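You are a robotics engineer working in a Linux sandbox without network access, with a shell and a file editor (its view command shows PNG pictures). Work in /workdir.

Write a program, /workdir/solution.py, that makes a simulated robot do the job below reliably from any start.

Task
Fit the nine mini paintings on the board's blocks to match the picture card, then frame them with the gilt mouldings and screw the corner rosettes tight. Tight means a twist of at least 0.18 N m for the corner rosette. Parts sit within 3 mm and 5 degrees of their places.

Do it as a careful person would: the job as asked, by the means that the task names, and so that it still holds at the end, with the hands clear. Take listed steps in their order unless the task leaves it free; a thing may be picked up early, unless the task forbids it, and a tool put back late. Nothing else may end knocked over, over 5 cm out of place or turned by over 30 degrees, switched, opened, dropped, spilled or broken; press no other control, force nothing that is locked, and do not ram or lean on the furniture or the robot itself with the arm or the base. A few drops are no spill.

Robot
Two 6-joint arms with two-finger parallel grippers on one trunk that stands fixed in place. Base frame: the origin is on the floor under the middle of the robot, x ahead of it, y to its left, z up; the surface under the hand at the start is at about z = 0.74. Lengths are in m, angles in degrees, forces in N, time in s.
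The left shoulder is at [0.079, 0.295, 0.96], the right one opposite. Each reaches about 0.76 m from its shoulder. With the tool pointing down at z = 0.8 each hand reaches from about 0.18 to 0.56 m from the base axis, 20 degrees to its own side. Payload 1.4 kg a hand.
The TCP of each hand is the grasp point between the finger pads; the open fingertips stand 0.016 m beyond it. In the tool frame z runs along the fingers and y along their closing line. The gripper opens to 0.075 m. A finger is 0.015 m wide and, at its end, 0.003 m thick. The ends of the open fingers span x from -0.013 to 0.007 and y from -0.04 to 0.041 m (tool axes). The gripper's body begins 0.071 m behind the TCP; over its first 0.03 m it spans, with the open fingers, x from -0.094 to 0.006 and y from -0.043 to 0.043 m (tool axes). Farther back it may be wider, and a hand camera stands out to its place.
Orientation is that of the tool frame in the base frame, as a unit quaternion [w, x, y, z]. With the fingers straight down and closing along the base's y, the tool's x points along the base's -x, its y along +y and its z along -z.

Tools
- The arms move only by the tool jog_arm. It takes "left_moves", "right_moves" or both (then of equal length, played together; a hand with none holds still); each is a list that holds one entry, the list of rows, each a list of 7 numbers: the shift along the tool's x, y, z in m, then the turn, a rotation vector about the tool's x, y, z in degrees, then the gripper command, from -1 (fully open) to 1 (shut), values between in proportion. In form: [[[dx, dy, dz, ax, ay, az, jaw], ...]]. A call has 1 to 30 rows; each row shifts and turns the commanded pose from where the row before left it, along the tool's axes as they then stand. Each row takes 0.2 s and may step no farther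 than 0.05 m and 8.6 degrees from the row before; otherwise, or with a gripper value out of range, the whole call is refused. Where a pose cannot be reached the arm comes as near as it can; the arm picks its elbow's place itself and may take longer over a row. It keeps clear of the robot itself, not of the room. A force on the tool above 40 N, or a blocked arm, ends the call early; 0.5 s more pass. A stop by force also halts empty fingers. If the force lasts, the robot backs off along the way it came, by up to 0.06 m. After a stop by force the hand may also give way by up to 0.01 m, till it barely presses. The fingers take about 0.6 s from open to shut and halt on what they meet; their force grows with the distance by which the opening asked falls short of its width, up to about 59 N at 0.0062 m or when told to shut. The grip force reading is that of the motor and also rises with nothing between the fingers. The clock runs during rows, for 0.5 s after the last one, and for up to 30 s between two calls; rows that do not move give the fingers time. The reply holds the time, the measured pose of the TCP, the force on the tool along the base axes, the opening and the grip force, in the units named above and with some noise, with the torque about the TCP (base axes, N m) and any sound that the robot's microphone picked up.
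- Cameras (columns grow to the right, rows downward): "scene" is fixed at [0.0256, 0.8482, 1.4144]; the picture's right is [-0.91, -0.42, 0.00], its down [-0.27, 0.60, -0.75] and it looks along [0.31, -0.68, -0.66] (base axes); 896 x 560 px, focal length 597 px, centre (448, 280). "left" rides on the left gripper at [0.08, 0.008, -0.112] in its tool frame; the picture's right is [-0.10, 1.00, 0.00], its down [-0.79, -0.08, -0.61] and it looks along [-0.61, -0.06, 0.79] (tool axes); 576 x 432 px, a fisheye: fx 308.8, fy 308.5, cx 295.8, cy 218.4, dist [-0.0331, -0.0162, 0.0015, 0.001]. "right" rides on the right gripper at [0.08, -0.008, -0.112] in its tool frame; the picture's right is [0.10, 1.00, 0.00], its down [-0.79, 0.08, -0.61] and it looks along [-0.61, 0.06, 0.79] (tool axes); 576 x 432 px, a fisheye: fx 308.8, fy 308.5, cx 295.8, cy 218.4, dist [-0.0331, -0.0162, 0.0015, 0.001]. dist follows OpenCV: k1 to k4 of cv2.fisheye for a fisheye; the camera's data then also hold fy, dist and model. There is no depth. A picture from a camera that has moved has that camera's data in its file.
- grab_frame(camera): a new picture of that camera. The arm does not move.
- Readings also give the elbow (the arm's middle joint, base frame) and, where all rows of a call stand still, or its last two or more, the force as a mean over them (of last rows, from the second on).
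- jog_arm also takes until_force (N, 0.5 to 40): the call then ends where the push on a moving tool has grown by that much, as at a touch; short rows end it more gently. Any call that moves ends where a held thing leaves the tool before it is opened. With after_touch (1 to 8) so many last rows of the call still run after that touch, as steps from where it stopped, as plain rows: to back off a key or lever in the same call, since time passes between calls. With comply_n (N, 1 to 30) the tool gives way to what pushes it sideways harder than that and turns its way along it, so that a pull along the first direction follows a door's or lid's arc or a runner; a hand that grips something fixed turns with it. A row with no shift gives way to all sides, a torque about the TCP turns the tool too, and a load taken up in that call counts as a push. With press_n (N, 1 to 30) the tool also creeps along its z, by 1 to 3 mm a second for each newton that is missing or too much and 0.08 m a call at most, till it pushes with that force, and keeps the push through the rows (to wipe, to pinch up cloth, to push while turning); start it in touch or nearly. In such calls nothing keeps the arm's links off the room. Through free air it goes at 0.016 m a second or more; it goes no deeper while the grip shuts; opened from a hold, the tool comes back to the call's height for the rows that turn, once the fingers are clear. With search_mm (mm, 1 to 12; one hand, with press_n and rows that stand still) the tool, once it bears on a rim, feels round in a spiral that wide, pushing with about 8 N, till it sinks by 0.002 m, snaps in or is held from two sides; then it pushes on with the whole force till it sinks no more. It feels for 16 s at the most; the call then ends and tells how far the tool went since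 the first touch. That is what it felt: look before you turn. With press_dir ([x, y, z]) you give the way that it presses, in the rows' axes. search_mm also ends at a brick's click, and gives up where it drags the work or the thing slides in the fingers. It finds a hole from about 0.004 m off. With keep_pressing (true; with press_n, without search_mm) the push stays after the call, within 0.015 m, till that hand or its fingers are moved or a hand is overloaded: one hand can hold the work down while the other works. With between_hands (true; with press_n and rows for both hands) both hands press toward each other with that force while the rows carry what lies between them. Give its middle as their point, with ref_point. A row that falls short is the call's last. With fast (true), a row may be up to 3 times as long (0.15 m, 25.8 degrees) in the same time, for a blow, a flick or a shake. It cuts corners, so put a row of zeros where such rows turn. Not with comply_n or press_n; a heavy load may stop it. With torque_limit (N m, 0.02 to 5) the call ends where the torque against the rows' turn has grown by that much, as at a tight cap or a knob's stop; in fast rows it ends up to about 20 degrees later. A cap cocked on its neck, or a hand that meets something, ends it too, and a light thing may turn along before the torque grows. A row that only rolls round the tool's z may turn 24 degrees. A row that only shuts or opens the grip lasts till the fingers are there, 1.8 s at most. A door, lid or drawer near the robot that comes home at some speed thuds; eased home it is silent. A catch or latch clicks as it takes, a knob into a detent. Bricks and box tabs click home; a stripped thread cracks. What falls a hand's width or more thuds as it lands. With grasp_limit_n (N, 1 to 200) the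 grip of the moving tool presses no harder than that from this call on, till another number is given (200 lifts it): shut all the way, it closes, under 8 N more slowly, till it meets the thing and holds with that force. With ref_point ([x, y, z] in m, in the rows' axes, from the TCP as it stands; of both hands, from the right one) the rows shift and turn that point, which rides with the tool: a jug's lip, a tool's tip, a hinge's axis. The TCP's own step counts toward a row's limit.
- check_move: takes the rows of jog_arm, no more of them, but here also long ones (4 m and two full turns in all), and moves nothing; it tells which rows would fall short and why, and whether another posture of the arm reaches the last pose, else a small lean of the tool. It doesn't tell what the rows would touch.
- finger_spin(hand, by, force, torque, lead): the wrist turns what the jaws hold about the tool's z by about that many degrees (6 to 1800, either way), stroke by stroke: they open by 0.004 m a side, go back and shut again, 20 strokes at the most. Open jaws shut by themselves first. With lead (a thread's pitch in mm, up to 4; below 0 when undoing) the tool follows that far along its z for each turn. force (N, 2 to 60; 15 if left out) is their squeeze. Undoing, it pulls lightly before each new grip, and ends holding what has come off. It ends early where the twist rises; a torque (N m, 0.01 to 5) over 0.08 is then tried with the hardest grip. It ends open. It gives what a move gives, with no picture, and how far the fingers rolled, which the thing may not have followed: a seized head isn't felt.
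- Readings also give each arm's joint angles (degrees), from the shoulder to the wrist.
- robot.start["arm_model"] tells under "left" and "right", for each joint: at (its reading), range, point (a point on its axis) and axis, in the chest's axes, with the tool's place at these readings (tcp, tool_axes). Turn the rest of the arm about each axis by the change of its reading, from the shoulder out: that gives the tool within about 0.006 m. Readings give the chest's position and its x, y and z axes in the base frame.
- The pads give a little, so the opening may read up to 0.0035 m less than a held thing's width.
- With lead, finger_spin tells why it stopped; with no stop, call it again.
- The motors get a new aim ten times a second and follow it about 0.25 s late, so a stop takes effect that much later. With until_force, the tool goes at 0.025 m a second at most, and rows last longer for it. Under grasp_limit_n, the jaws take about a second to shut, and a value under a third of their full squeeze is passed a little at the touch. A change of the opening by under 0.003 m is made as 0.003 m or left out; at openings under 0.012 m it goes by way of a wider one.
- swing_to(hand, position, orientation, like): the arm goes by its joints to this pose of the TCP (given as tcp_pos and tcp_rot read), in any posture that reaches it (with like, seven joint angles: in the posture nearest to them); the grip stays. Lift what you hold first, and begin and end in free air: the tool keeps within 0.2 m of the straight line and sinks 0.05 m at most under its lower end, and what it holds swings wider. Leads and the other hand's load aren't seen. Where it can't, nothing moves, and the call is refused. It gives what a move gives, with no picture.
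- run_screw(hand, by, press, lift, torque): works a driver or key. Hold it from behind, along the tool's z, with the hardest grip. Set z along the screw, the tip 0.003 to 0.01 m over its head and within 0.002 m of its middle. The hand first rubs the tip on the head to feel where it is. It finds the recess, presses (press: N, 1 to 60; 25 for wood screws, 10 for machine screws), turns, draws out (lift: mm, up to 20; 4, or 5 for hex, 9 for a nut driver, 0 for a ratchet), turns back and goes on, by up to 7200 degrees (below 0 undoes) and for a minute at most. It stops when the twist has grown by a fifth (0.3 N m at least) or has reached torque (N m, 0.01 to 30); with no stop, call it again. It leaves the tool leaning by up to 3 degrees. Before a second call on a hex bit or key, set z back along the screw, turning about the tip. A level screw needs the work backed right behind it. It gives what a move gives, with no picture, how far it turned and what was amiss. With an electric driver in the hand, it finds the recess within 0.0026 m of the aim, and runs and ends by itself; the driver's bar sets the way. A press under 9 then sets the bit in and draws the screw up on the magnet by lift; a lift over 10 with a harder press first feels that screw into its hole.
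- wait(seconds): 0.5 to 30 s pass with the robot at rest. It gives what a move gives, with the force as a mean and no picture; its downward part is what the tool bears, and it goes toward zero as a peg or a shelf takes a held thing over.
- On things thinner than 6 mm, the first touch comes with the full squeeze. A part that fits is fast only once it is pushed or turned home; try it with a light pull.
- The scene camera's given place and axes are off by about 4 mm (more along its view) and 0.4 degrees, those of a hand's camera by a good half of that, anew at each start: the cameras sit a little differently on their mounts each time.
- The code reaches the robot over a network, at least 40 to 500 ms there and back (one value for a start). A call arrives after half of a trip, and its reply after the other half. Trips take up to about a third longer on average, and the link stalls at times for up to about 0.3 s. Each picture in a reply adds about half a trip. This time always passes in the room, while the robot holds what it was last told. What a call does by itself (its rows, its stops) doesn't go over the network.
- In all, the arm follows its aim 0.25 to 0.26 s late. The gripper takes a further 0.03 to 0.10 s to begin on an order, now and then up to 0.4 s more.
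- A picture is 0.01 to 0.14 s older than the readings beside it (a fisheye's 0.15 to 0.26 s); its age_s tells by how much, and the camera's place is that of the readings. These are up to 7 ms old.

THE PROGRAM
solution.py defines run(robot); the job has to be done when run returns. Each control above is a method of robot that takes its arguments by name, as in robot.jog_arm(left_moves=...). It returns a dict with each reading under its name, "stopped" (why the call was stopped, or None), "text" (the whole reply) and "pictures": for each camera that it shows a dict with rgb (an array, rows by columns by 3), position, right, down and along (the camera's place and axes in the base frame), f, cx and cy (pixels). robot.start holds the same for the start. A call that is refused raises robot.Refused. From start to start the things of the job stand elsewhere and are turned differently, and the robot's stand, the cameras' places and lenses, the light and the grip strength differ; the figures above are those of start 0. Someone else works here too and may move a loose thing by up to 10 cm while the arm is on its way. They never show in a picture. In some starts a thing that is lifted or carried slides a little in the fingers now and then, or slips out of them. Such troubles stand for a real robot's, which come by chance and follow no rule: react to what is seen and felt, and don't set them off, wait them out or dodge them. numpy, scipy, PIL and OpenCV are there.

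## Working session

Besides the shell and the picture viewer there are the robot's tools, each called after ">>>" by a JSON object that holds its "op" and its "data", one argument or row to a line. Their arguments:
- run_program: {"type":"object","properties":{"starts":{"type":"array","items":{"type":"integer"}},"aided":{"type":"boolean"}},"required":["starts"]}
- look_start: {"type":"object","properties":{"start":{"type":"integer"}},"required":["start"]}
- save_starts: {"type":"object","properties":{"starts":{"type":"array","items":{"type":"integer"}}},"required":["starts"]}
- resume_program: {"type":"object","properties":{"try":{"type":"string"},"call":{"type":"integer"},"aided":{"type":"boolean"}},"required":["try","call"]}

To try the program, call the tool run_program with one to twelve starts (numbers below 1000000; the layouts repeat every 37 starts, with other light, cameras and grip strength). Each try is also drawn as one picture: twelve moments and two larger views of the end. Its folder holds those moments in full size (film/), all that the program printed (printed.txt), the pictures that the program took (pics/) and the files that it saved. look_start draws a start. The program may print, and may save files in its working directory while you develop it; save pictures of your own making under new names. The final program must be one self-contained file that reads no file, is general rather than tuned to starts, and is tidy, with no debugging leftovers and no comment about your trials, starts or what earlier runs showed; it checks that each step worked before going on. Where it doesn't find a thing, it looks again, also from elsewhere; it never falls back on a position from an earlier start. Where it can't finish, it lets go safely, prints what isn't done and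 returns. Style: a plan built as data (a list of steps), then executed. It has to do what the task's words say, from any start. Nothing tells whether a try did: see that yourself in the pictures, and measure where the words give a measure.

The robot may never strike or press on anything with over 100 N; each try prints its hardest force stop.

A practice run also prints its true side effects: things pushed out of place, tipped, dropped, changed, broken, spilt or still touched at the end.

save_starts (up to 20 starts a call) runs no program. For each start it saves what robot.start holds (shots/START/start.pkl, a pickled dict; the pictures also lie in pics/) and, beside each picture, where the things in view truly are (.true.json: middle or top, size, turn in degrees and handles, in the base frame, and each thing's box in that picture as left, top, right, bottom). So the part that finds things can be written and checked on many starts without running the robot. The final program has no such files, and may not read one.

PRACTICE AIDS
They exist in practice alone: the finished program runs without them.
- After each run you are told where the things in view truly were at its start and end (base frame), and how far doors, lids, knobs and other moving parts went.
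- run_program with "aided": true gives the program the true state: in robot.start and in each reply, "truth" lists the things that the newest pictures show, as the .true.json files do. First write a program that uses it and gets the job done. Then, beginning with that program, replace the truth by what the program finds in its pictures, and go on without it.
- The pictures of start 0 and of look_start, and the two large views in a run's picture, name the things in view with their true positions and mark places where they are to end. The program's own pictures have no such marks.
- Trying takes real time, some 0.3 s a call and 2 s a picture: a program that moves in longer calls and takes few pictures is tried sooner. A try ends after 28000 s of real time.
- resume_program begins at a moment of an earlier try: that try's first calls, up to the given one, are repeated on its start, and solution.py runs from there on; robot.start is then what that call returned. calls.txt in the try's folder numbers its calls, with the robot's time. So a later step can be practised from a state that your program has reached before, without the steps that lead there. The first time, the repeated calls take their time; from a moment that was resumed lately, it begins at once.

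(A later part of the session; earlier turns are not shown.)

```bash
cd /workdir; cat src/f_scene.py
```

```text
# ---------------------------------------------------------------------------------------- scene

GRAIN = 2 * MM
GRID_X, GRID_Y = np.meshgrid(np.arange(550) * GRAIN, np.arange(-450, 451) * GRAIN)


@dataclass(eq=False)
class Part:
    """A part, its pose while it lies at a known spot, and where it was last known to be.
    Once it is fitted, its place is the pose in the board's frame where it belongs. One that lies or is held askew
    has a pose as if it were flat."""
    kind: Kind
    front: list
    pose: np.ndarray = None
    last_known: np.ndarray = None
    place: np.ndarray = None
    face_down: bool = False
    askew: bool = False
    sought: bool = False
    checked: bool = False
    tight: bool = False

    @property
    def shape(self):
        return BACKS.get(self.kind, self.front) if self.face_down else self.front

    @property
    def hull(self):
        return apply(self.pose, self.shape[0].hull)

    @property
    def gilt(self):
        """Points around all that looks gilt on it."""
        if self.kind is not PAINTING:
            return self.hull
        art = self.front[0].colour
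        y, x = (np.argwhere(giltness(art) > 0.5).T / (len(art) - 1) - 0.5) * PAINTING.width
        return apply(self.pose, np.c_[x, y, 0 * x + 0.012])

    @property
    def looks(self):
        return self.shape if self.place is None else {MOULDING: LAID_MOULDING, ROSETTE: SET_ROSETTE}.get(self.kind, self.shape)

    def pattern(self, ground):
        return Pattern(self.shape, 2 * MM if self.kind is ROSETTE else 2.5 * MM, 3, ground)

    def lose(self, near=None):
        self.last_known, self.pose, self.place = self.pose if near is None else near, None, None
        self.sought = self.checked = self.tight = False


def cells_of(points):
    """The columns and rows of the scene's maps at which points lie."""
    cells = np.round(points[..., :2] / GRAIN).astype(np.int32) + np.int32([0, len(GRID_X) // 2])
    return np.clip(cells, 0, np.int32(GRID_X.shape[::-1]) - 1)


def at(chart, points):
    cells = cells_of(points)
    return chart[cells[..., 1], cells[..., 0]]


def blank():
    return np.zeros(GRID_X.shape, np.float32)


def paint(chart, points, value):
    return cv2.fillConvexPoly(chart, cv2.convexHull(cells_of(points)), float(value))


def widened(chart, by):
    size = 2 * round(by / GRAIN) + 1
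    return cv2.dilate(chart, cv2.getStructuringElement(cv2.MORPH_ELLIPSE, (size, size)))


def blueness_in(view, height, clear):
    """A map of how blue a view shows the points at some height, and a map of where it shows them."""
    pixels, eye = view.pixels(np.dstack([GRID_X, GRID_Y, height + 0 * GRID_X])), place_of(view.camera)
    return (np.log(sample(view.rgb, pixels) + 8) @ np.float32([-1, 0, 1]),
            (sample(clear, pixels) > 0) & (np.hypot(GRID_X - eye[0], GRID_Y - eye[1]) < 0.6))


def search_card(view):
    """The rough pose of the framed picture on the card."""
    pattern = Pattern(CARD, 4 * MM, 3)
    planes = [upright(x, 0, TABLE, yaw * DEG - QUARTER) @ CARD_STAND for x in np.arange(0.5, 0.9, 0.025) for yaw in (-9, 0, 9)]
    return max((search(view, [pattern], plane, (0.45, 0.02), [0])[0] for plane in planes), key=lambda match: match[0])[2]


def sight_card(view, guess):
    """The pose of the framed picture on the card near a guess, or None."""
    found = fit(view, CARD, guess, (6 * MM, 12 * MM, 4 * DEG, 2 * DEG))
    found = fit(view, CARD, found.pose, (3 * MM, 8 * MM, 2 * DEG, 1 * DEG))
    return found.pose if found.count > 200 and found.support > 0.8 else None


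def read_artworks(views, card):
    """The card's nine artworks, each from the nearest view that shows it whole."""
    sightings, arts = [(view, sight_card(view, card)) for view in views], []
    for row, column in CELLS:
        tiles = [(view, pose @ shift(-column * TILE_PITCH, row * TILE_PITCH)) for view, pose in sightings if pose is not None]
        tiles.sort(key=lambda tile: norm(place_of(tile[0].camera) - place_of(tile[1])))
        faces = [view.flatten(tile, TILE_HALF, TILE_HALF / 20) for view, tile in tiles]
        arts += [rgb for rgb, usable in faces if usable.mean() > 0.98][:1]
    return arts


def fit_mitres(view, pose, spread, clear):
    """Fits only the ends of a moulding, which may lie farther along it by some spread."""
    return fit_within(view, MITRES, pose, np.diag([spread, 0.5 * MM, 1e-4, 1e-4, 1e-4, 1e-4]), clear)


def shows_face(view, part, pose):
    """Whether a part shows the side that it is taken to: a rosette its red gem or its dark hole, a painting its plain back."""
    def colours(outline, height):
        points = apply(pose, np.c_[outline, [height] * len(outline)])
        return (sample(view.rgb, view.pixels(points)[None])[0] + 8)[view.shows(points) | ~view.shows(points).any()]
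    if part.kind is not ROSETTE:
        return part.shape is part.front or (np.log(colours(np.vstack([disc(0.02, 24), disc(8 * MM, 8)]), 0.012)) @ OPPONENT)[:, 1:].std(0).max() < 0.04
    hole, gem, rim = (np.median(colours(disc(radius, 12), 0.012), 0) for radius in (1.5 * MM, 3.3 * MM, 0.011))
    is_red = gem[0] / rim[0] > 1.12 * gem[1] / rim[1]
    return not is_red and hole[0] < 0.72 * rim[0] if part.face_down else is_red


def is_plain(view, pose):
    """Whether a close view shows a moulding's plain back rather than its beads."""
    rgb, usable = view.flatten(pose @ shift(z=0.012), (0.095, 0.0075), 1 * MM)
    shown, shade = usable.min(0) > 0, np.log(rgb.sum(-1) + 24)
    return shown.sum() > 30 and np.median((shade - cv2.blur(shade, (9, 9))).std(0)[shown]) < 0.045


def giltness(rgb):
    """How far each pixel has the colour of gilt, from -1 to 1."""
    red, green, blue = np.moveaxis(np.log(rgb + 8), -1, 0)
    return np.clip(np.minimum(green - blue - 0.58, 0.22 - abs(red - green - 0.32)) / 0.08, -1, 1)


class Scene:
    """What is known of the table: where the card, the board and the parts are."""

    def __init__(self):
        self.card = self.board = self.board_home = self.working_pose = None
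        self.paintings, self.parts = [], []
        self.off_table = blank()
        self.card_relief = np.float32(np.clip((GRID_X - 0.54) * np.tan(60 * DEG), 0, 0.29))  # until the card is found

    def loose(self, kind=None):
        return [part for part in self.parts if part.place is None and kind in (None, part.kind)]

    def lying(self):
        """The loose parts whose pose is known."""
        return [part for part in self.loose() if part.pose is not None]

    def lost(self):
        return [part for part in self.loose() if part.pose is None]

    def unsought(self):
        """The lost parts that have not yet been looked for all over the table."""
        return [part for part in self.lost() if not part.sought]

    def strays(self):
        return [part for part in self.lying() if part.askew or self.over_board(part.pose)]

    def upturned(self):
        return [part for part in self.lying() if part.face_down]

    def fitted(self, kind=None):
        return [part for part in self.parts if part.place is not None and kind in (None, part.kind)]

    def rosettes_on(self, place):
        """The rosettes that are fitted over the ends of a moulding's place."""
        return [part for part in self.fitted(ROSETTE) if miss(part.place, place)[0] < 0.15]

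    def is_clamped(self, moulding):
        return any(rosette.tight for rosette in self.rosettes_on(moulding.place))

    def place_near(self, part):
        """The free place that a loose part has all but reached, or None."""
        period = np.pi if part.kind is MOULDING else 2 * np.pi
        for place in [PAINTING_PLACES[self.paintings.index(part)]] if part.kind is PAINTING else PLACES[part.kind]:
            aside, above, _ = miss(part.pose, self.board @ place)
            aligned = part.kind is ROSETTE or abs(wrap(yaw_of(inv(self.board @ place) @ part.pose), period)) < 6 * DEG
            if not self.part_at(place) and aside < 0.014 and above < 3.5 * MM and aligned:
                return place
        return None

    def doubt_all(self):
        for part in self.parts:
            part.checked = False

    def part_at(self, place):
        return next((part for part in self.parts if part.place is place), None)

    def set_card(self, card):
        self.card, foot = card, levelled(card @ shift(0, -0.154))
        across, behind, _ = np.moveaxis(apply(inv(foot), np.dstack([GRID_X, GRID_Y, 0 * GRID_X])), -1, 0)
        self.card_relief = np.float32(np.clip((behind + 0.008) * np.tan(60 * DEG), 0, 0.29) * (abs(across - 0.06) < 0.23))

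    def set_board(self, board):
        """Takes in a new pose of the board; what lies on it has gone along."""
        for part in self.parts:
            if part.pose is not None and self.over_board(part.pose):
                part.pose = board @ inv(self.board) @ part.pose
        self.board = board

    def over_board(self, pose):
        return bool(BOARD[0].covers(place_of(inv(self.board) @ pose)[:2], 5 * MM))

    def overlaps_board(self, part, pose):
        return BOARD[0].covers(apply(inv(self.board) @ pose, part.shape[0].hull)[:, :2], -6 * MM).any()

    def set_table(self, views):
        """Finds the table's top: the patch around the board that has the colour next to the board."""
        blueness, shown = map(np.array, zip(*(blueness_in(view, TABLE, view.clear) for view in views)))
        count = shown.sum(0)
        blueness = (blueness * shown).sum(0) / (count + 1e-6)
        board = paint(blank(), apply(self.board, BOARD[0].hull), 1)
        usual = np.median(blueness[(widened(board, 0.06) > widened(board, 0.02)) & (count > 0)])
        blue = cv2.morphologyEx(np.uint8((blueness > usual - 0.18) & (count > 0)), cv2.MORPH_OPEN, np.ones((9, 9)))
        _, patches = cv2.connectedComponents(blue | np.uint8(widened(board, 0.03)))
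        top = (patches == at(patches, place_of(self.board))) & (blue > 0)
        top &= GRID_X > np.median(top.argmax(1)[top.any(1)]) * GRAIN - 4 * MM
        self.off_table = cv2.fillConvexPoly(blank() + 1, cv2.convexHull(np.int32(np.argwhere(top)[:, ::-1])), 0)

    def search_standing(self, views):
        """Where most views show something unknown standing on the table (x across it), or None."""
        open_table, votes, count = widened(self.off_table + self.card_relief, 0.01) == 0, blank(), blank()
        for view in views:
            blueness, shown = blueness_in(view, TABLE + 0.012, self.unhidden(view, None, True))
            shown &= open_table
            if shown.any():
                votes += shown & (blueness < np.median(blueness[shown]) - 0.3)
                count += shown
        _, patches = cv2.connectedComponents(np.uint8((votes >= 3) & (votes > 0.7 * count)))
        sizes = np.bincount(patches.ravel())
        sizes[patches[widened(np.float32(~open_table), GRAIN) > 0]] = 0
        if sizes.max() < 20:
            return None
        points = np.dstack([GRID_X, GRID_Y])[patches == sizes.argmax()]
        across = np.linalg.eigh(np.cov(points.T))[1][:, 0]
        return upright(*points.mean(0), TABLE, np.arctan2(*across[::-1]))

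    def relief(self, without=None):
        """A map of how high things stand over the table."""
        bodies = [] if self.board is None else [apply(self.board, prism.hull) for prism in BOARD + STUDS]
        bodies += [part.hull for part in self.parts if part is not without and part.pose is not None]
        heights = blank()
        for points in sorted(bodies, key=lambda points: points[:, 2].max()):
            paint(heights, points, points[:, 2].max() - TABLE)
        return np.maximum(heights, self.card_relief)

    def unhidden(self, view, without=None, beside_board=False):
        """The usable pixels of a view, less those that other loose parts or rosettes, the hand's load and perhaps the board cover."""
        hulls = [part.hull for part in self.parts if part is not without and part.pose is not None
                 and (part.place is None or part.kind is ROSETTE or beside_board)]
        if view.arm.held not in (None, without):
            hulls.append(apply(view.hand @ view.arm.load, view.arm.held.shape[0].hull))
        return view.without(hulls + [apply(self.board, BOARD[0].hull)] * beside_board)

    def shape_of(self, parts):
        """Some fitted parts as one shape, in the board's frame."""
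        return [prism.moved(levelled(inv(self.board) @ part.pose)) for part in parts for prism in part.looks]

    def sight_board(self, view, spread=3 * MM, guess=None):
        """Measures the board anew in a view; loose mouldings guide the fit only roughly. The fewer edges
        agree, the more a painting's face has to bear it out. Returns whether that worked."""
        guess = self.board if guess is None else guess
        guess, clear = upright(*place_of(guess)[:2], TABLE, yaw_of(guess)), self.unhidden(view)
        shape, height, lean = BOARD + self.shape_of(self.fitted()), 2 * MM, 0.4 * DEG
        firm = shape
        if self.fitted(MOULDING):
            firm, height, lean = self.shape_of(self.fitted(PAINTING)), 0.4 * MM, 0.12 * DEG
        found = fit(view, shape, guess, (spread, height, lean, spread * 5), clear)
        found = fit(view, firm, found.pose, (1.2 * MM, height, lean, 0.4 * DEG), clear)
        faces = [likeness(view, found.pose @ part.place, [part.front[0].colour])[0, 0] for part in self.fitted(PAINTING)]
        good = found.count >= 60 and found.support > (np.interp(max(faces), (0.4, 0.75), (0.75, 0.4)) if any(faces) else 0.6)
        if good:
            self.set_board(found.pose)
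        return good

    def search_board(self, view):
        """Searches a view for the board around its last place. Returns whether it was found."""
        pattern = Pattern(BOARD + self.shape_of(self.fitted()), 3 * MM, 4)
        score, _, pose = search(view, [pattern], self.board @ shift(z=BLOCK_TOP), (0.14, 0.14), np.arange(-40, 41, 4) * DEG)[0]
        return score > 0.25 and self.sight_board(view, 5 * MM, pose @ shift(z=-BLOCK_TOP))

    def sight(self, view, part, guess, spread=5 * MM, height=1.5 * MM, lean=0.3 * DEG):
        """Measures a part near a guess. Returns its fit if the picture bears it out, else None."""
        clear = self.unhidden(view, part, not self.over_board(guess))
        twist = 1e-4 if part.kind is ROSETTE else spread / norm(part.shape[0].outline[0])
        rough = fit(view, part.shape, guess, (spread, height, lean, twist), clear).pose
        if part.kind is MOULDING:
            rough = max((fit_mitres(view, rough @ shift(along), 8 * MM, clear) for along in (0, -0.02, 0.02)), key=lambda found: found.count).pose
        found = fit(view, part.shape, rough, (1.5 * MM, height, lean, min(twist, 1 * DEG)), clear)
        enough = 0.65
        if part.kind is ROSETTE and self.over_board(guess):  # its rim may be gold on gold
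            enough -= 0.25 * (fit(view, part.shape[1:], found.pose, (0.4 * MM, 1e-5, 1e-5, 1e-4), clear).support > 0.8)
        return found if found.count >= 45 * enough and found.support >= enough and found.pose[2, 3] > TABLE - 0.011 else None

    def sits(self, view, part):
        """Whether a view shows a fitted painting on its block, or a rosette on its stud."""
        place = self.board @ part.place
        if part.kind is PAINTING:
            found = self.sight(view, part, place, 2 * MM, 2 * MM, 1.5 * DEG)
            good = found and self.recognise(view, found) is part and np.less(miss(found.pose, place), (2.2 * MM, 4 * MM, 3 * DEG)).all()
        else:
            spread = np.diag([1 * MM, 1 * MM, 4 * MM, 1e-3, 1e-3, 1e-3])
            found = fit_within(view, GEM, place @ shift(z=-5 * MM), spread, view.clear)
            aside, above, _ = miss(found.pose, place)
            good = found.support > 0.65 and shows_face(view, part, found.pose) and aside < 2.5 * MM and above < 2 * MM
        if good:
            part.pose = found.pose
        return bool(good)

    def gaps(self, view, part):
        """How far outward of its place each end of a laid moulding lies, or None. It goes by
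        the paintings and by the edge that the moulding turns away from the camera."""
        clear = view.without([rosette.hull for rosette in self.fitted(ROSETTE)])
        board = fit(view, self.shape_of(self.fitted(PAINTING)), self.board, (1.5 * MM, 1.5 * MM, 0.3 * DEG, 0.5 * DEG), clear).pose
        place = board @ part.place
        edge = INNER_EDGE if place_of(inv(place) @ view.camera)[Y] > 0 else OUTER_EDGE
        found = fit(view, edge, place, (3 * MM, 1e-5, 1e-5, 1.2 * DEG), clear)
        if found.count < 35 or found.support < 0.7:
            return None
        part.pose = self.board @ inv(board) @ found.pose
        return apply(inv(place) @ found.pose, MOULDING_ENDS)[:, Y]

    def recognise(self, view, found):
        """Which painting a fit shows, or None. It turns the fit upright."""
        scores = likeness(view, found.pose, [painting.front[0].colour for painting in self.paintings])
        index, quarters = np.unravel_index(scores.argmax(), scores.shape)
        found.pose = found.pose @ turn(Z, quarters * QUARTER)
        return self.paintings[index] if scores.max() > 0.6 else None

    def identify(self, view, part, guess, height, lean):
        """Like sight, but it also makes sure which painting it is, and which way round and up a part lies."""
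        turns = {PAINTING: range(0, 90, 15), MOULDING: (0, 180), ROSETTE: (0,)}[part.kind]
        fits = [self.sight(view, part, guess @ turn(Z, angle * DEG), 4 * MM, height, lean) for angle in turns]
        fits = [found for found in fits if found and shows_face(view, part, found.pose)]
        if part.kind is MOULDING:
            clear = self.unhidden(view, part, not self.over_board(guess))
            fits = [fit_mitres(view, found.pose, 1 * MM, clear) for found in fits]
            fits = [found for found in fits if found.count >= 12 and found.support > 0.6]
        found = max(fits, key=lambda found: found.count, default=None)
        if found and part.kind is PAINTING and self.recognise(view, found) is not (None if part.face_down else part):
            return None
        return found

    def resting(self, view, part, pose):
        """Moves a pose along the line of sight until a part would rest there on what is known to lie under it."""
        relief, sight = self.relief(part), place_of(view.camera) - place_of(pose)
        points = np.vstack([part.shape[0].hull * (share, share, 0) for share in (0, 0.4, 0.8)])
        for _ in range(2):
            *slope, height = linprog((0, 0, 1), -points - (0, 0, 1), -at(relief, apply(pose, points)), bounds=[(-0.2, 0.2)] * 2 + [(6 * MM, 1)]).x
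            pose = shift(*(TABLE + height - pose[2, 3]) * sight / sight[Z]) @ pose
        return pose @ turn(Y, -slope[X]) @ turn(X, slope[Y]) if height > 6 * MM else pose

    def search_parts(self, views, parts, anyhow=False):
        """Searches views for parts that lie flat on the table, or anyhow on top of something."""
        level, height, lean = (TABLE + 0.02, 5 * MM, 8 * DEG) if anyhow else (TABLE, 1.5 * MM, 0.3 * DEG)
        for kind, (least, ground) in product((PAINTING, MOULDING, ROSETTE), ((0.3, DARK) if anyhow else (0.55, BLUE), (0.3, BLUE))):
            for view in views:
                wanted = [part for part in parts if part.kind is kind and part.pose is None]
                models, most = (wanted, 1 + 2 * anyhow) if kind is PAINTING else (wanted[:1], 6)
                middle = place_of(view.camera) - 0.5 * (view.camera[2, 3] - TABLE) * view.hand[:3, 2] / view.hand[2, 2]
                matches = search(view, [model.pattern(ground) for model in models], shift(*middle[:2], level + 0.01), (0.26, 0.26),
                                 np.multiply(kind.yaws, DEG), most, self.unhidden(view)) if models else []
                for score, index, pose in matches:
                    part = wanted[index] if kind is PAINTING else next((part for part in wanted if part.pose is None), wanted[0])
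                    if part.pose is None and score > least and not self.taken(pose, kind) and (anyhow or not self.over_board(pose)):
                        guess = pose @ shift(z=-0.01)
                        found = self.identify(view, part, self.resting(view, part, guess) if anyhow else guess, height, lean)
                        if found and not self.taken(found.pose, kind) and (anyhow or not self.overlaps_board(part, found.pose)):
                            part.pose, part.askew = found.pose, False
                            self.refine(views, part, height, lean)

    def search_askew(self, sightings, part, random):
        """Searches around its last place for a gilt part that lies anyhow: for the pose in which it covers gilt, other than that
        of known things, in all of some views. Each view comes with the board's pose in it, which brings the views into line."""
        known = [apply(self.card, CARD_SHEET)] + [other.gilt for other in self.parts if other.pose is not None and len(other.gilt)]
        frames = [(view, board @ inv(self.board)) for view, board in sightings]
        charts = [cv2.GaussianBlur(giltness(view.rgb) * view.without([apply(frame, hull) for hull in known]), (0, 0), 1) for view, frame in frames]
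        relief, middle = self.relief() + self.off_table, shift(z=-6.5 * MM)
        body = (apply(middle, part.front[0].hull) * (0.92, 0.8, 0.7))[::3]

        def gilt(steps, points):
            x, y, z, yaw, pitch, roll = steps.T
            points = apply(upright(x, y, z, yaw) @ turn(Y, pitch) @ turn(X, roll), points)
            buried = points[..., Z] < TABLE + at(relief, points) - 3 * MM
            return np.array([sample(chart, view.pixels(apply(frame, points))) - buried for chart, (view, frame) in zip(charts, frames)]).mean(2)

        steps = random.uniform((-0.2, -0.2, 0.006, 0, 0, 0), (0.2, 0.2, 0.045, np.pi, 0, 2 * np.pi), (30000, 6))
        steps, points = steps + (*place_of(part.last_known)[:2], TABLE, 0, 0, 0), np.outer(np.linspace(-0.9, 0.9, 7), body.max(0) * (1, 0, 0))
        for scale in np.geomspace(1.2, 0.1, 16):
            best, points = steps[np.argsort(-np.maximum(gilt(steps, points), -0.4).sum(0))[:40]], body
            steps = np.vstack([best, best.repeat(25, 0) + scale * random.normal(size=(1000, 6)) * (8 * MM, 8 * MM, 4 * MM, 3 * DEG, 3 * DEG, 30 * DEG)])
        shares = gilt(best[:1], body)
        self.last_shares = shares[:, 0]
        if (shares > 0.35).sum() >= 3 + (shares < -0.1).sum():
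            x, y, z, yaw, pitch, _ = best[0]
            part.pose, part.askew, part.face_down = upright(x, y, z, yaw) @ turn(Y, pitch) @ middle, True, False

    def review(self, view):
        """Measures the board and the loose parts that should be in plain sight, and searches for those that are gone."""
        if view.shows(place_of(self.board)[None]).all() and view.steepness(self.board) > 0.5:
            self.sight_board(view, 6 * MM)
        for part in self.lying():
            if not part.askew and view.shows(part.hull).all() and view.steepness(part.pose) > 0.5:
                found = self.sight(view, part, part.pose, 4 * MM, 2 * MM, 1 * DEG)
                if found:
                    part.pose = found.pose
                else:
                    part.lose()
        for face_down, anyhow in product((False, True), repeat=2):
            lost = [part for part in self.lost() if part.kind is not MOULDING or not (face_down or anyhow)]
            for part in lost:
                part.face_down = face_down
            self.search_parts([view], lost, anyhow)

    def refine(self, views, part, height, lean):
        """Measures a part again in the view that shows it best."""
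        def worth(view):
            return view.shows(part.hull).mean() ** 3 * view.steepness(part.pose) / norm(place_of(view.camera) - place_of(part.pose))
        found = self.identify(max(views, key=worth), part, part.pose, height, lean)
        if found:
            part.pose = found.pose

    def taken(self, pose, kind):
        """Whether this spot is off the table, or the card or another loose part is there, or a rosette's own like."""
        return at(self.card_relief + self.off_table, place_of(pose)) > 0.02 or any(
            part.shape[0].covers(place_of(inv(part.pose) @ pose)[:2], 4 * MM)
            for part in self.parts if part.pose is not None and (part.place is None or part.kind is kind is ROSETTE))
```

```bash
cd /workdir; cat src/g_room.py; cat dev/runner.py dev/p_drop.py dev/build.py
```

```text
# --------------------------------------------------------------------------- grasps and ways

HOVER, CLOSE, WIDE, FINGER_END = 0.045, 4 * MM, 12 * MM, 0.025
HEADINGS = turn(Z, np.arange(0, 360, 15) * DEG)
RUN_UP, PUSHES = 0.018, np.arange(0.02, 0.15, 0.02)
FIRST_TURN, STROKE = 90 * DEG, 180 * DEG


@dataclass
class Hop:
    """One carry of a part: by which arm and grasp, from where to where, and whether that is its goal."""
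    effort: float
    part: Part
    arm: Arm
    grasp: np.ndarray
    source: np.ndarray
    target: np.ndarray
    final: bool


def raised(pose, height):
    return shift(z=max(0, height - pose[2, 3])) @ pose


def turns_of(kind, pose):
    """The poses that count as the same: a rosette may be turned anyhow."""
    return pose @ HEADINGS[:None if kind is ROSETTE else 1]


class Room:
    """The free space over the table, as if one part were not there."""

    def __init__(self, scene, arms, without=None):
        self.scene, self.arms = scene, arms
        relief = scene.relief(without)
        self.charts = {margin: widened(relief, margin) for margin in (0, CLOSE, WIDE)}

    def meets(self, points, margin):
        """Whether each set of points comes within a margin of something on the table."""
        heights = at(self.charts[margin], points)
        return ((heights > 0) & (TABLE + heights + margin > points[..., 2])).any(-1)

    def hand_efforts(self, arm, hands, cloud, spare=2 * MM):
        """How awkward hand poses are: infinitely, where they are blocked or lack that much reach to spare."""
        efforts = np.full(hands.shape[:-2], np.inf)
        usable = arm.reaches(hands, spare) & arm.reaches(shift(z=HOVER) @ hands, spare - 4 * MM)
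        hands = hands[usable]
        points = apply(hands, cloud)
        strain = np.interp(arm.solve(hands)[1], (0, 0.012, 0.02, 0.03), (3, 1.6, 0.5, 0)) + 0.4 * ~arm.reaches(hands, 15 * MM)
        x, y, _ = place_of(hands @ arm.mount()).T
        strain += 2 * ((x < 0.16) & (abs(y) < 0.46))  # the robot's platform hides the fingers' work from the camera
        blocked = self.meets(points[:, cloud[:, 2] > FINGER_END], 0) | arm.meets_body(hands, cloud)
        efforts[usable] = np.where(blocked, np.inf, 4 * self.meets(points, 0) + 1.5 * self.meets(points, CLOSE) + strain)
        return efforts

    def efforts(self, kind, poses, fingers=True, spare=2 * MM):
        """The effort of each grasp, by each arm, on a part at each pose; the fingers' ends may be left out."""
        cloud = hand_cloud(kind.width + 4 * MM)
        cloud = cloud if fingers else cloud[cloud[:, 2] > FINGER_END]
        efforts = np.stack([self.hand_efforts(arm, poses[:, None] @ kind.grasps, cloud, spare) for arm in self.arms], 1)
        _, offset, _, tilt = kind.grips
        return efforts + ((tilt - 10) / 50) ** 2 + 0.8 * (abs(offset) > 0.06)

    def fitting(self, kind, board, place, stroke=STROKE):
        """The poses in which a part fits a place on the board, and the efforts of putting it there.
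        A rosette needs room for a stroke, which best begins with the camera facing the board."""
        _, offset, _, tilt = kind.grips
        poses = turns_of(kind, board @ place)
        efforts = self.efforts(kind, poses, False, 8 * MM) + ((tilt - 10) / 25) ** 2
        if kind is ROSETTE:
            efforts = np.mean([np.roll(efforts, step, 0) for step in range(round(stroke / DEG / 15) + 1)], 0)
            efforts += 2.5 * np.maximum(HEADINGS[:, :2, X] @ unit(place_of(place)[:2]), 0)[:, None, None] ** 2
        suitable = ((offset < 0) == (kind is MOULDING)) & (abs(tilt) <= kind.most_tilt)
        return poses, np.where(suitable, efforts, np.inf)

    def spots(self, part, near, random, keep_clear=0):
        """Free spots on the table where a part can be laid down, or has room to fall over, and the efforts of laying it there."""
        keep_clear = keep_clear + widened(self.charts[0], 0.03 * (part.askew or part.face_down))
        x, y, yaw = random.uniform((0.2, -0.6, 0), (0.65, 0.6, 2 * np.pi), (4000, 3)).T
        poses = upright(x, y, TABLE, yaw)
        taken = widened(self.scene.off_table + keep_clear, WIDE) + (GRID_X < 0.19)
        poses = poses[~at(taken, apply(poses, part.shape[0].hull)).any(-1)][:500]
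        return poses, self.efforts(part.kind, poses) + norm(place_of(poses) - place_of(near), axis=1)[:, None, None]

    def pushes(self, part):
        """Contacts on a part's rim (x along the push), and the efforts of pushing it there
        with the shut fingers by each length in PUSHES and taking it in the pose that it swings into."""
        points, outward, _ = (some[::len(some) // 16] for some in part.shape[0].rim)
        contacts = levelled(part.pose) @ upright(*points.T, 0, np.arctan2(-outward[:, Y], -outward[:, X]))
        slants = np.tile((-20 * DEG, 0, 20 * DEG), len(contacts))
        contacts = contacts.repeat(3, 0) @ turn(Z, slants)
        trailing, hull, troubles, efforts = inv(contacts) @ levelled(part.pose), part.shape[0].hull, 0, []
        starts, on_card = self.efforts(FINGER, contacts @ shift(-RUN_UP)), at(self.scene.card_relief, part.hull).max()
        for length in PUSHES:
            swing = PUSHES[0] * trailing[:, Y, 3] / ((points ** 2).sum(1).mean() / 2 + (trailing[:, :2, 3] ** 2).sum(1))
            trailing, slants = turn(Z, swing) @ trailing, slants - swing
            poses = contacts @ shift(length) @ trailing
            astray = (at(self.scene.off_table, apply(poses, hull * 0.6)).any(1)
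                      | (at(self.scene.card_relief, apply(poses, hull)).max(1) > on_card + 4 * MM))
            troubles += 0.1 + slants ** 2 + 2 * (at(self.charts[0], apply(poses, hull)) > 0).mean(1) + np.where(astray, np.inf, 0)
            pushing = np.maximum(starts, self.efforts(FINGER, contacts @ shift(length))).min((1, 2))
            remote = norm(abs(place_of(poses)[:, :2]) - (0.38, 0.3), axis=1)
            efforts.append(troubles + pushing + np.minimum(self.efforts(part.kind, poses).min((1, 2)), 3 + 30 * remote))
        return contacts, np.array(efforts)

    def next_hop(self, part, goals, spots, noise):
        """The first carry on the easiest way to a goal, which may lead over spots and both arms."""
        sources = turns_of(part.kind, levelled(part.pose))
        taking = self.efforts(part.kind, sources)
        taking += noise(taking.shape) + 20 * part.askew * abs(part.kind.grips[1])
        targets, laying = (np.concatenate(pair) for pair in zip(goals, spots))
        laying += noise((len(targets), 1, 1))
        final = np.arange(len(targets)) < len(goals[0])
        onward = laying + np.where(final, 0, np.inf)[:, None, None]
        for _ in range(3):
            to_go = np.where(final, 0, 1.5 + (laying + onward.min(0)).min((1, 2)))
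            onward = laying + to_go[:, None, None]
        totals = taking.min(0) + onward.min(0)
        arm, grasp = np.unravel_index(totals.argmin(), totals.shape)
        target = onward[:, arm, grasp].argmin()
        return Hop(totals.min(), part, self.arms[arm], part.kind.grasps[grasp], sources[taking[:, arm, grasp].argmin()],
                   targets[target], final[target])

    def way(self, arm, goal):
        """Joint angles along a free way to a hand pose."""
        cloud = hand_cloud(max(arm.gap, arm.opening))
        if arm.held:
            cloud = np.vstack([cloud, apply(arm.load, arm.held.shape[0].hull)])
        ways = [[goal]]
        for height in min(arm.hand[2, 3], goal[2, 3]) + np.array([0.03, 0.07, 0.12, 0.2, 0.28]):
            ways += [[raised(arm.hand, height), *hub, raised(goal, height), goal]
                     for hub in ([], [stance(0.38, 0.25 * arm.side, height, 0, 10)])]
        troubles = []
        for waypoints in ways:
            joints = arm.route(waypoints, stride=0.02)
            hands = arm.hand_at(joints)
            points = apply(hands, cloud)
            cramped = ((joints < JOINT_LOW) | (joints > JOINT_HIGH)).any(1) | (joints[:, 2] < 28 * DEG)
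            troubles.append((self.meets(points, WIDE) + 3 * cramped + 10 * (self.meets(points, 0) | arm.meets_body(hands, cloud))).sum())
            if not troubles[-1]:
                break
        path = np.vstack([arm.joints, arm.route(ways[np.argmin(troubles)])])
        return np.vstack([path[1:-1], path[-2] + np.outer((0.5, 0.8, 0.94, 1), path[-1] - path[-2])])

    def viewpoints(self, arm, target):
        """The free hand poses from which a place can be seen."""
        heading, tilt, height = np.array(list(product(range(-180, 180, 15), (-10, 5, 20, 35), (0.09, 0.14, 0.22)))).T
        hands = stance(*place_of(target)[:2], TABLE, heading, tilt) @ shift(0.02, 0, height)
        cloud = hand_cloud(FULLY_OPEN)
        return hands[arm.reaches(hands, 0.01) & ~self.meets(apply(hands, cloud), WIDE) & ~arm.meets_body(hands, cloud)]

    def view_efforts(self, view, hands, part):
        """How poorly a fitted part and the paintings would show with a view's hand in these poses."""
        x, y, z = place_of(inv(part.pose) @ hands @ view.arm.mount()).T
        off = (x, abs(y) - 0.11, z - 0.22, 0.05 * (y < 0)) if part.kind is MOULDING else (np.hypot(x, y) - 0.1, z - 0.2)
        paintings = place_of(self.scene.board @ PAINTING_PLACES)
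        overhead = (part.kind is MOULDING) & (abs(y) < 0.3 * z)
        return (10 * norm(off, axis=0) + 100 * overhead - 4 * view.shows(part.hull, hands).mean(1)
                - 1.5 * view.shows(paintings, hands).mean(1) + 0.15 * norm(view.arm.solve(hands)[0] - view.arm.joints, axis=1))

    def outlooks(self, arm, target, count):
        """Hand poses that show a place from postures as different as can be."""
        hands = self.viewpoints(arm, target)
        if not len(hands):
            return hands
        postures = arm.solve(hands)[0] * (1, 1, 0.6, 1, 2, 0.5)
        chosen = [postures[:, 5].argmax()]
        while len(chosen) < count:
            chosen.append(norm(postures[:, None] - postures[chosen], axis=2).min(1).argmax())
        return hands[sorted(chosen, key=lambda index: postures[index, 5])]

    def work_effort(self, board, kinds):
        """The effort of fitting what is still to do of some kinds, with the board at this pose."""
        return sum(self.fitting(kind, board, place)[1].min() for kind in kinds for place in PLACES[kind]
                   if not (part := self.scene.part_at(place)) or kind is ROSETTE and not part.tight)

    def working_pose(self):
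        """The pose of the board at and around which the hands can best work on it, with its feet on the table."""
        boards = upright(np.arange(0.35, 0.44, 6 * MM)[:, None], np.array([-0.02, 0, 0.02]), TABLE, 0)
        efforts = np.array([[min(self.work_effort(board, (MOULDING, ROSETTE)), 30) for board in row] for row in boards])
        efforts += 30 * at(self.scene.off_table, apply(boards, BOARD[0].hull * 0.88)).any(-1)
        efforts = efforts[:-2] + efforts[1:-1] + efforts[2:]
        return boards[1:-1][np.unravel_index(efforts.argmin(), efforts.shape)]
"""dev wrapper: traces skills, logs calls, writes checkpoints. Used as: solution.py = source + 'from runner import wrap; run=wrap(globals())'"""
import pickle,time,os,json,traceback,functools,sys
import numpy as np
np.set_printoptions(precision=1,suppress=True,linewidth=220)
class Stop(Exception): pass
class Rec:
    def __init__(s,robot,n=0):
        s.robot=robot;s.start=robot.start;s.Refused=robot.Refused;s.n=n;s.clock=0;s.f=open('calls.pkl','wb');s.pics=0;s.truth=robot.start.get('truth');s.last=robot.start
    def __getattr__(s,name):
        if name.startswith('__'): raise AttributeError(name)
        def f(**k):
            s.n+=1;r=getattr(s.robot,name)(**k);rr={a:b for a,b in r.items() if a!='pictures'};s.clock=r.get('clock',s.clock)
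            if name=='grab_frame': s.pics+=1
            else: s.last=r
            if 'truth' in r: s.truth=r['truth']
            pickle.dump((s.n,name,k,rr),s.f);s.f.flush()
            if r.get('stopped') or any('sound' in a or 'reach' in a for a in r) or name in('finger_spin',): s.log('  !',name,r['text'].replace('\n',' | ')[:700] if name=='finger_spin' else [(a,r[a]) for a in r if a=='stopped' or 'sound' in a or 'reach' in a])
            return r
        return f
def wrap_run(G,resume=None,patch=None):
    def run(robot):
        np=G['np'];inv=np.linalg.inv;MM=.001;DEG=np.pi/180;out=open('trace.txt','w');t0=time.time();depth=[0]
        R=Rec(robot)
        def log(*a): print('%4d %6.1f'%(R.n,R.clock),' '*depth[0],*a,file=out,flush=True)
        R.log=log;G['log']=log
        fmt=G['fmt']=lambda T:np.round(G['step_of'](T)/([MM]*3+[DEG]*3),1)
        def desc(T): return '(%.3f %.3f %.3f h%.0f t%.0f)'%(*T[:3,3],G['yaw_of'](T)/DEG,np.degrees(np.arcsin(T[2,0]))*1)
        def hook(cls,name,after=None,before=None):
            o=getattr(cls,name)
            def f(*a,**k):
                if before: log(name,*before(*a,**k));depth[0]+=1
                try: r=o(*a,**k)
                finally:
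                    if before: depth[0]-=1
                if after: log(name,*after(r,*a,**k))
                return r
            setattr(cls,name,f)
        Job,Scene,Arm,View=G['Job'],G['Scene'],G['Arm'],G['View']
        ofit=G['fit_within'];last=[None]
        def fit(*a,**k): last[0]=ofit(*a,**k);return last[0]
        G['fit_within']=fit;q=lambda:'n%d s%.2f'%(last[0].count,last[0].support)
        os.makedirs('views',exist_ok=True);olook=Job.look
        def look(s,a):
            v=olook(s,a);v.n=R.n
            pickle.dump(dict(arm=a.name,joints=a.joints,gap=a.gap,cal=a.calibration,frame=a.frame,mount=a.given_mount,load=a.load if a.held else None,held=s.scene.parts.index(a.held) if a.held else None,board=s.scene.board,
                parts=[(p.pose,p.place) for p in s.scene.parts],lens={k:x for k,x in v.lens.items() if k!='rgb'},png=G['cv2'].imencode('.png',v.lens['rgb'])[1]),open('views/%d.pkl'%R.n,'wb'))
            return v
        Job.look=look
        hook(Job,'take',before=lambda s,h:(h.arm.name,h.part.kind.name,s.scene.parts.index(h.part),'from',desc(h.source@h.grasp),'to',desc(h.target@h.grasp),'final' if h.final else 'stage','e%.1f'%h.effort))
        hook(Job,'lower',after=lambda r,s,a,h,w:(fmt(inv(h)@a.hand),r));hook(Job,'grasp',after=lambda r,s,a,*k:('gap',a.gap,r))
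        LL=[];osl=Job.see_load
        def see_load(s,v):
            r=osl(s,v);LL[:]=[fmt(v.arm.load)[[0,2]],'p%.1f'%(np.arctan2(v.arm.load[0,2],v.arm.load[2,2])/DEG),q().split()[1]] if r else ['-']
            if sys._getframe(1).f_code.co_name!='see_work': log('see_load',*LL)
            return r
        Job.see_load=see_load
        hook(Job,'see_work',after=lambda r,s,a:(fmt(inv(min(G['PAINTING_PLACES'] if a.held.kind.name=='painting' else G['MOULDING_PLACES'] if a.held.kind.name=='moulding' else G['ROSETTE_PLACES'],key=lambda p:np.linalg.norm((p-r)[:2,3])))@r),'B',fmt(s.scene.board)[[0,1,5]],q(),'F',a.force,'L',*LL))
        hook(Job,'steer',before=lambda *a,**k:());hook(Job,'is_fast',after=lambda r,s,a:(r,'Fz',a.force[2],'z%.1f'%((inv(s.scene.board)@a.hand@a.load)[2,3]/MM-33.5)));hook(Job,'touch',after=lambda r,s,a,p:('%.1f'%((r-(s.scene.board@p)[2,3])/MM),'kin',fmt(inv(s.hand_for(a,p))@a.hand)[:3],'Fz',a.force[2]))
        hook(Job,'lay_down',before=lambda s,a,T:(desc(T),))
        hook(Job,'find',before=lambda s,p:(p.kind.name,s.scene.parts.index(p)),after=lambda r,s,p:(desc(p.pose),'lean%.0f'%(G['lean_of'](p.pose)/DEG),'askew'*p.askew,'down'*p.face_down))
        hook(Scene,'search_askew',after=lambda r,s,v,p,g:(p.pose is not None,))
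        hook(Job,'slide_board',before=lambda s,g,w:(desc(s.scene.board),desc(g)),after=lambda r,s,g,w:(desc(s.scene.board),))
        hook(Arm,'haul',before=lambda a,g,w:(desc(a.hand),'to',desc(g)),after=lambda r,a,g,w:(fmt(inv(g)@a.hand),'gap',a.gap))
        osend=Arm.send
        def send(a,aims,**k):
            r=osend(a,aims,**k)
            if sys._getframe(1).f_code.co_name=='haul': log('step',desc(a.hand),'lean%.1f'%(G['lean_of'](a.hand)/DEG),'F',a.force,'gap',a.gap)
            return r
        Arm.send=send
        hook(Job,'push',before=lambda s,p,c,l:(p.kind.name,desc(p.pose),desc(c),'%.2f'%l),after=lambda r,s,p,c,l:(None if p.pose is None else desc(p.pose),))
        hook(Job,'turn_over',before=lambda s,p:(p.kind.name,desc(p.pose)),after=lambda r,s,p:(None if p.pose is None else desc(p.pose),p.face_down))
        hook(Job,'tip_over',before=lambda s,p:(desc(p[0]),))
        hook(Job,'get_to_know',after=lambda r,s,a:(a.name,desc(r[1]),a.fingertips is not None,a.calibration/([DEG]*6+[MM]*3+[DEG]*2+[MM]*3+[DEG]*3)))
        hook(Job,'survey',after=lambda r,s:([None if p.pose is None else desc(p.pose) for p in s.scene.parts],))
        hook(Job,'nudge',before=lambda s,p,x,pl,r=.03:('%.2f'%x,pl,r));hook(Job,'stroke',after=lambda r,s,a,h,gently:(r,'z%.1f'%((inv(s.scene.board)@a.hand)[2,3]/MM),'turned %.0f'%((G['yaw_of'](inv(a.hand)@h[0])/DEG+30)%360-30),'T',a.torque[2],'F',a.force,'gap',a.gap))
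        hook(Job,'look_at',after=lambda r,s,p:(r.arm.name,desc(r.hand),'eye',fmt(inv(p.pose)@r.camera)[:3].round(),q()))
        hook(Scene,'gaps',after=lambda r,s,v,p:(None if r is None else r/MM,q()))
        hook(Scene,'sits',after=lambda r,s,v,p:(r,fmt(inv(s.board@p.place)@last[0].pose),q(),'B',fmt(s.board)[[0,1,2,5]]))
        osight=Scene.sight
        def sight(s,v,p,g,*a,**k):
            r=osight(s,v,p,g,*a,**k)
            if sys._getframe(1).f_code.co_name not in('<listcomp>','identify','see_load','sits'): log(' sight',p.kind.name,*(('OK',fmt(inv(g)@r.pose),'n%d s%.2f'%(r.count,r.support)) if r else ('FAIL',fmt(inv(g)@last[0].pose),q())))
            return r
        Scene.sight=sight
        if resume: R.start=pickle.load(open('/workdir/shots/0/start.pkl','rb'))
        job=Job(R)
        if resume:
            ck=pickle.load(open(resume(robot) if callable(resume) else resume,'rb'));R.n=ck['n'];restore(G,job,ck)
        if resume: dump(G,job,R.n)
        oatt=G['attempt'];bad=[];LIMIT=G.setdefault('LIMIT',[22])
        def attempt(j,name,action):
            if j.scene.parts and not any(a.held for a in j.arms): dump(G,j,R.n)
            if len(bad)>LIMIT[0] and name not in('recover','clear the hands'): raise Stop()
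            log('=====',name,'real %.0f cpu %.0f'%(time.time()-t0,time.process_time()))
            def act():
                try: action()
                except (G['Setback'],R.Refused) as e: log('SETBACK',repr(e));bad.append(e);depth[0]=0;raise
            return oatt(j,name,act)
        G['attempt']=attempt;G['Job']=lambda r:job;G['JobClass']=Job
        try:
            if patch: patch(G,job,R)
            G['plain_run'](R)
        except Stop: log('STOPPED');print('dev stop')
        except Exception: log(traceback.format_exc());print(traceback.format_exc()[-900:])
        log('END real %.0f cpu %.0f pics %d'%(time.time()-t0,time.process_time(),R.pics))
    return run
def places(G): return G['PAINTING_PLACES']+G['MOULDING_PLACES']+G['ROSETTE_PLACES']
def dump(G,j,n):
    S=j.scene;P=places(G);os.makedirs('ck',exist_ok=True)
    if not os.path.exists('ck/maps.npz'): np.savez_compressed('ck/maps.npz',off_table=S.off_table,card_relief=S.card_relief)
    pickle.dump(dict(n=n,maps=os.path.abspath('ck/maps.npz'),arms=[{k:v for k,v in a.__dict__.items() if k not in('robot','picture')} for a in j.arms],
        scene={k:v for k,v in S.__dict__.items() if k not in('parts','paintings','off_table','card_relief')},
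        parts=[dict({k:v for k,v in p.__dict__.items() if k not in('kind','front','place')},kind=p.kind.name,art=p.front[0].colour,place=next((i for i,x in enumerate(P) if x is p.place),None)) for p in S.parts]),open('ck/%d.pkl'%n,'wb'))
def restore(G,j,ck):
    S=j.scene;P=places(G);S.__dict__.update(ck['scene']);S.__dict__.update(np.load(ck['maps']));S.parts=[]
    for a,d in zip(j.arms,ck['arms']): a.__dict__.update(d)
    for d in ck['parts']:
        d=dict(d);k=d.pop('kind').upper();art=d.pop('art');pl=d.pop('place')
        p=G['Part'](G[k],G['painting_shape'](art) if k=='PAINTING' else G[k+'_SHAPE']);p.__dict__.update(d);p.place=None if pl is None else P[pl];S.parts.append(p)
        if k=='ROSETTE' and pl is not None: p.place=min(G['ROSETTE_PLACES'],key=lambda x:np.linalg.norm((S.board@x-p.pose)[:2,3]))
    S.paintings=S.parts[:9]
    if S.card is None:
        m=(S.card_relief>.03)&(S.card_relief<.25);x,y,h=G['GRID_X'][m],G['GRID_Y'][m],S.card_relief[m];k=np.linalg.lstsq(np.c_[x,y,0*x+1],h,rcond=None)[0];g=k[:2]/np.linalg.norm(k[:2]);c=np.array([x.mean(),y.mean()]);c=c-g*(h.mean()/np.linalg.norm(k[:2])-.008)
        S.card=G['upright'](*c,.74,np.arctan2(g[1],g[0])-np.pi/2)@G['shift'](-.06)@G['CARD_STAND']
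    if S.board_home is None: S.board_home=G['upright'](.50,.03,.74,.3)
    if S.working_pose is None and G.get('WANT_WP',True):
        ps,S.parts=S.parts,[];S.working_pose=j.room().working_pose();S.parts=ps
"""practice of the recovery: opens the fingers on the way, mostly over the board; stops before the tightening"""
import numpy as np, os, re
import runner
def patch(G,job,R):
    Arm,Job=G['Arm'],G['JobClass'];log=G['log'];rng=np.random.default_rng(int(re.findall(r'\d+',os.getcwd())[-1]));G['LIMIT'][0]=60
    P={'painting':.25,'moulding':.5,'rosette':.5};armed=[None];count={}
    otake=Job.take
    def take(s,h):
        armed[0]=None;otake(s,h);k=h.part.kind.name
        if h.final and not h.part.face_down and s.scene.over_board(h.target) and count.get(k,0)<3 and rng.random()<P[k]: armed[0]=rng.uniform(.45,1.05)
    Job.take=take
    osend=Arm.send
    def send(a,aims,**k):
        if armed[0] is None or not a.held or len(aims)<5: return osend(a,aims,**k)
        i=max(1,min(int(armed[0]*len(aims)),len(aims)-1));armed[0]=None;kind=a.held.kind;count[kind.name]=count.get(kind.name,0)+1
        tcps=a.tcp_at(np.vstack([a.aim,aims[:min(i+2,30)]]));steps=G['step_of'](np.linalg.inv(tcps[:-1])@tcps[1:])/([1]*3+[np.pi/180]*3)
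        jaw=float(np.clip(1-2*(kind.width+.006)/.075,-1,1))
        a.read(R.jog_arm(**{a.name+'_moves':[[[*row,1. if n<i-1 else jaw] for n,row in enumerate(steps.tolist())]]},fast=True));a.aim=aims[len(steps)-1]
        a.grip(kind.width+.006);a.grip(0);log('DROP',kind.name,job.scene.parts.index(a.held),G['fmt'](np.linalg.inv(job.scene.board)@a.hand@a.load))
        return 'dropped'
    Arm.send=send
    def tighten(s,p): raise runner.Stop()
    Job.tighten=tighten
"""build.py [dev [resume_ck] [patch_module]]"""
import sys;sys.path.insert(0,'/workdir/dev')
from lab import source
s=source();a=sys.argv[1:]
if a:
    ck=a[1] if len(a)>1 and a[1]!='-' else None;pm=a[2] if len(a)>2 else None
    s+=f"\n\nimport sys;sys.path.insert(0,'/workdir/dev')\nimport runner\nplain_run=run\n"+(f"from {pm} import patch\n" if pm else "patch=None\n")+f"run=runner.wrap_run(globals(),{ck!r},patch)\n"
open('/workdir/solution.py','w').write(s);compile(s,'s','exec');print(len(s.splitlines()),'lines')
```

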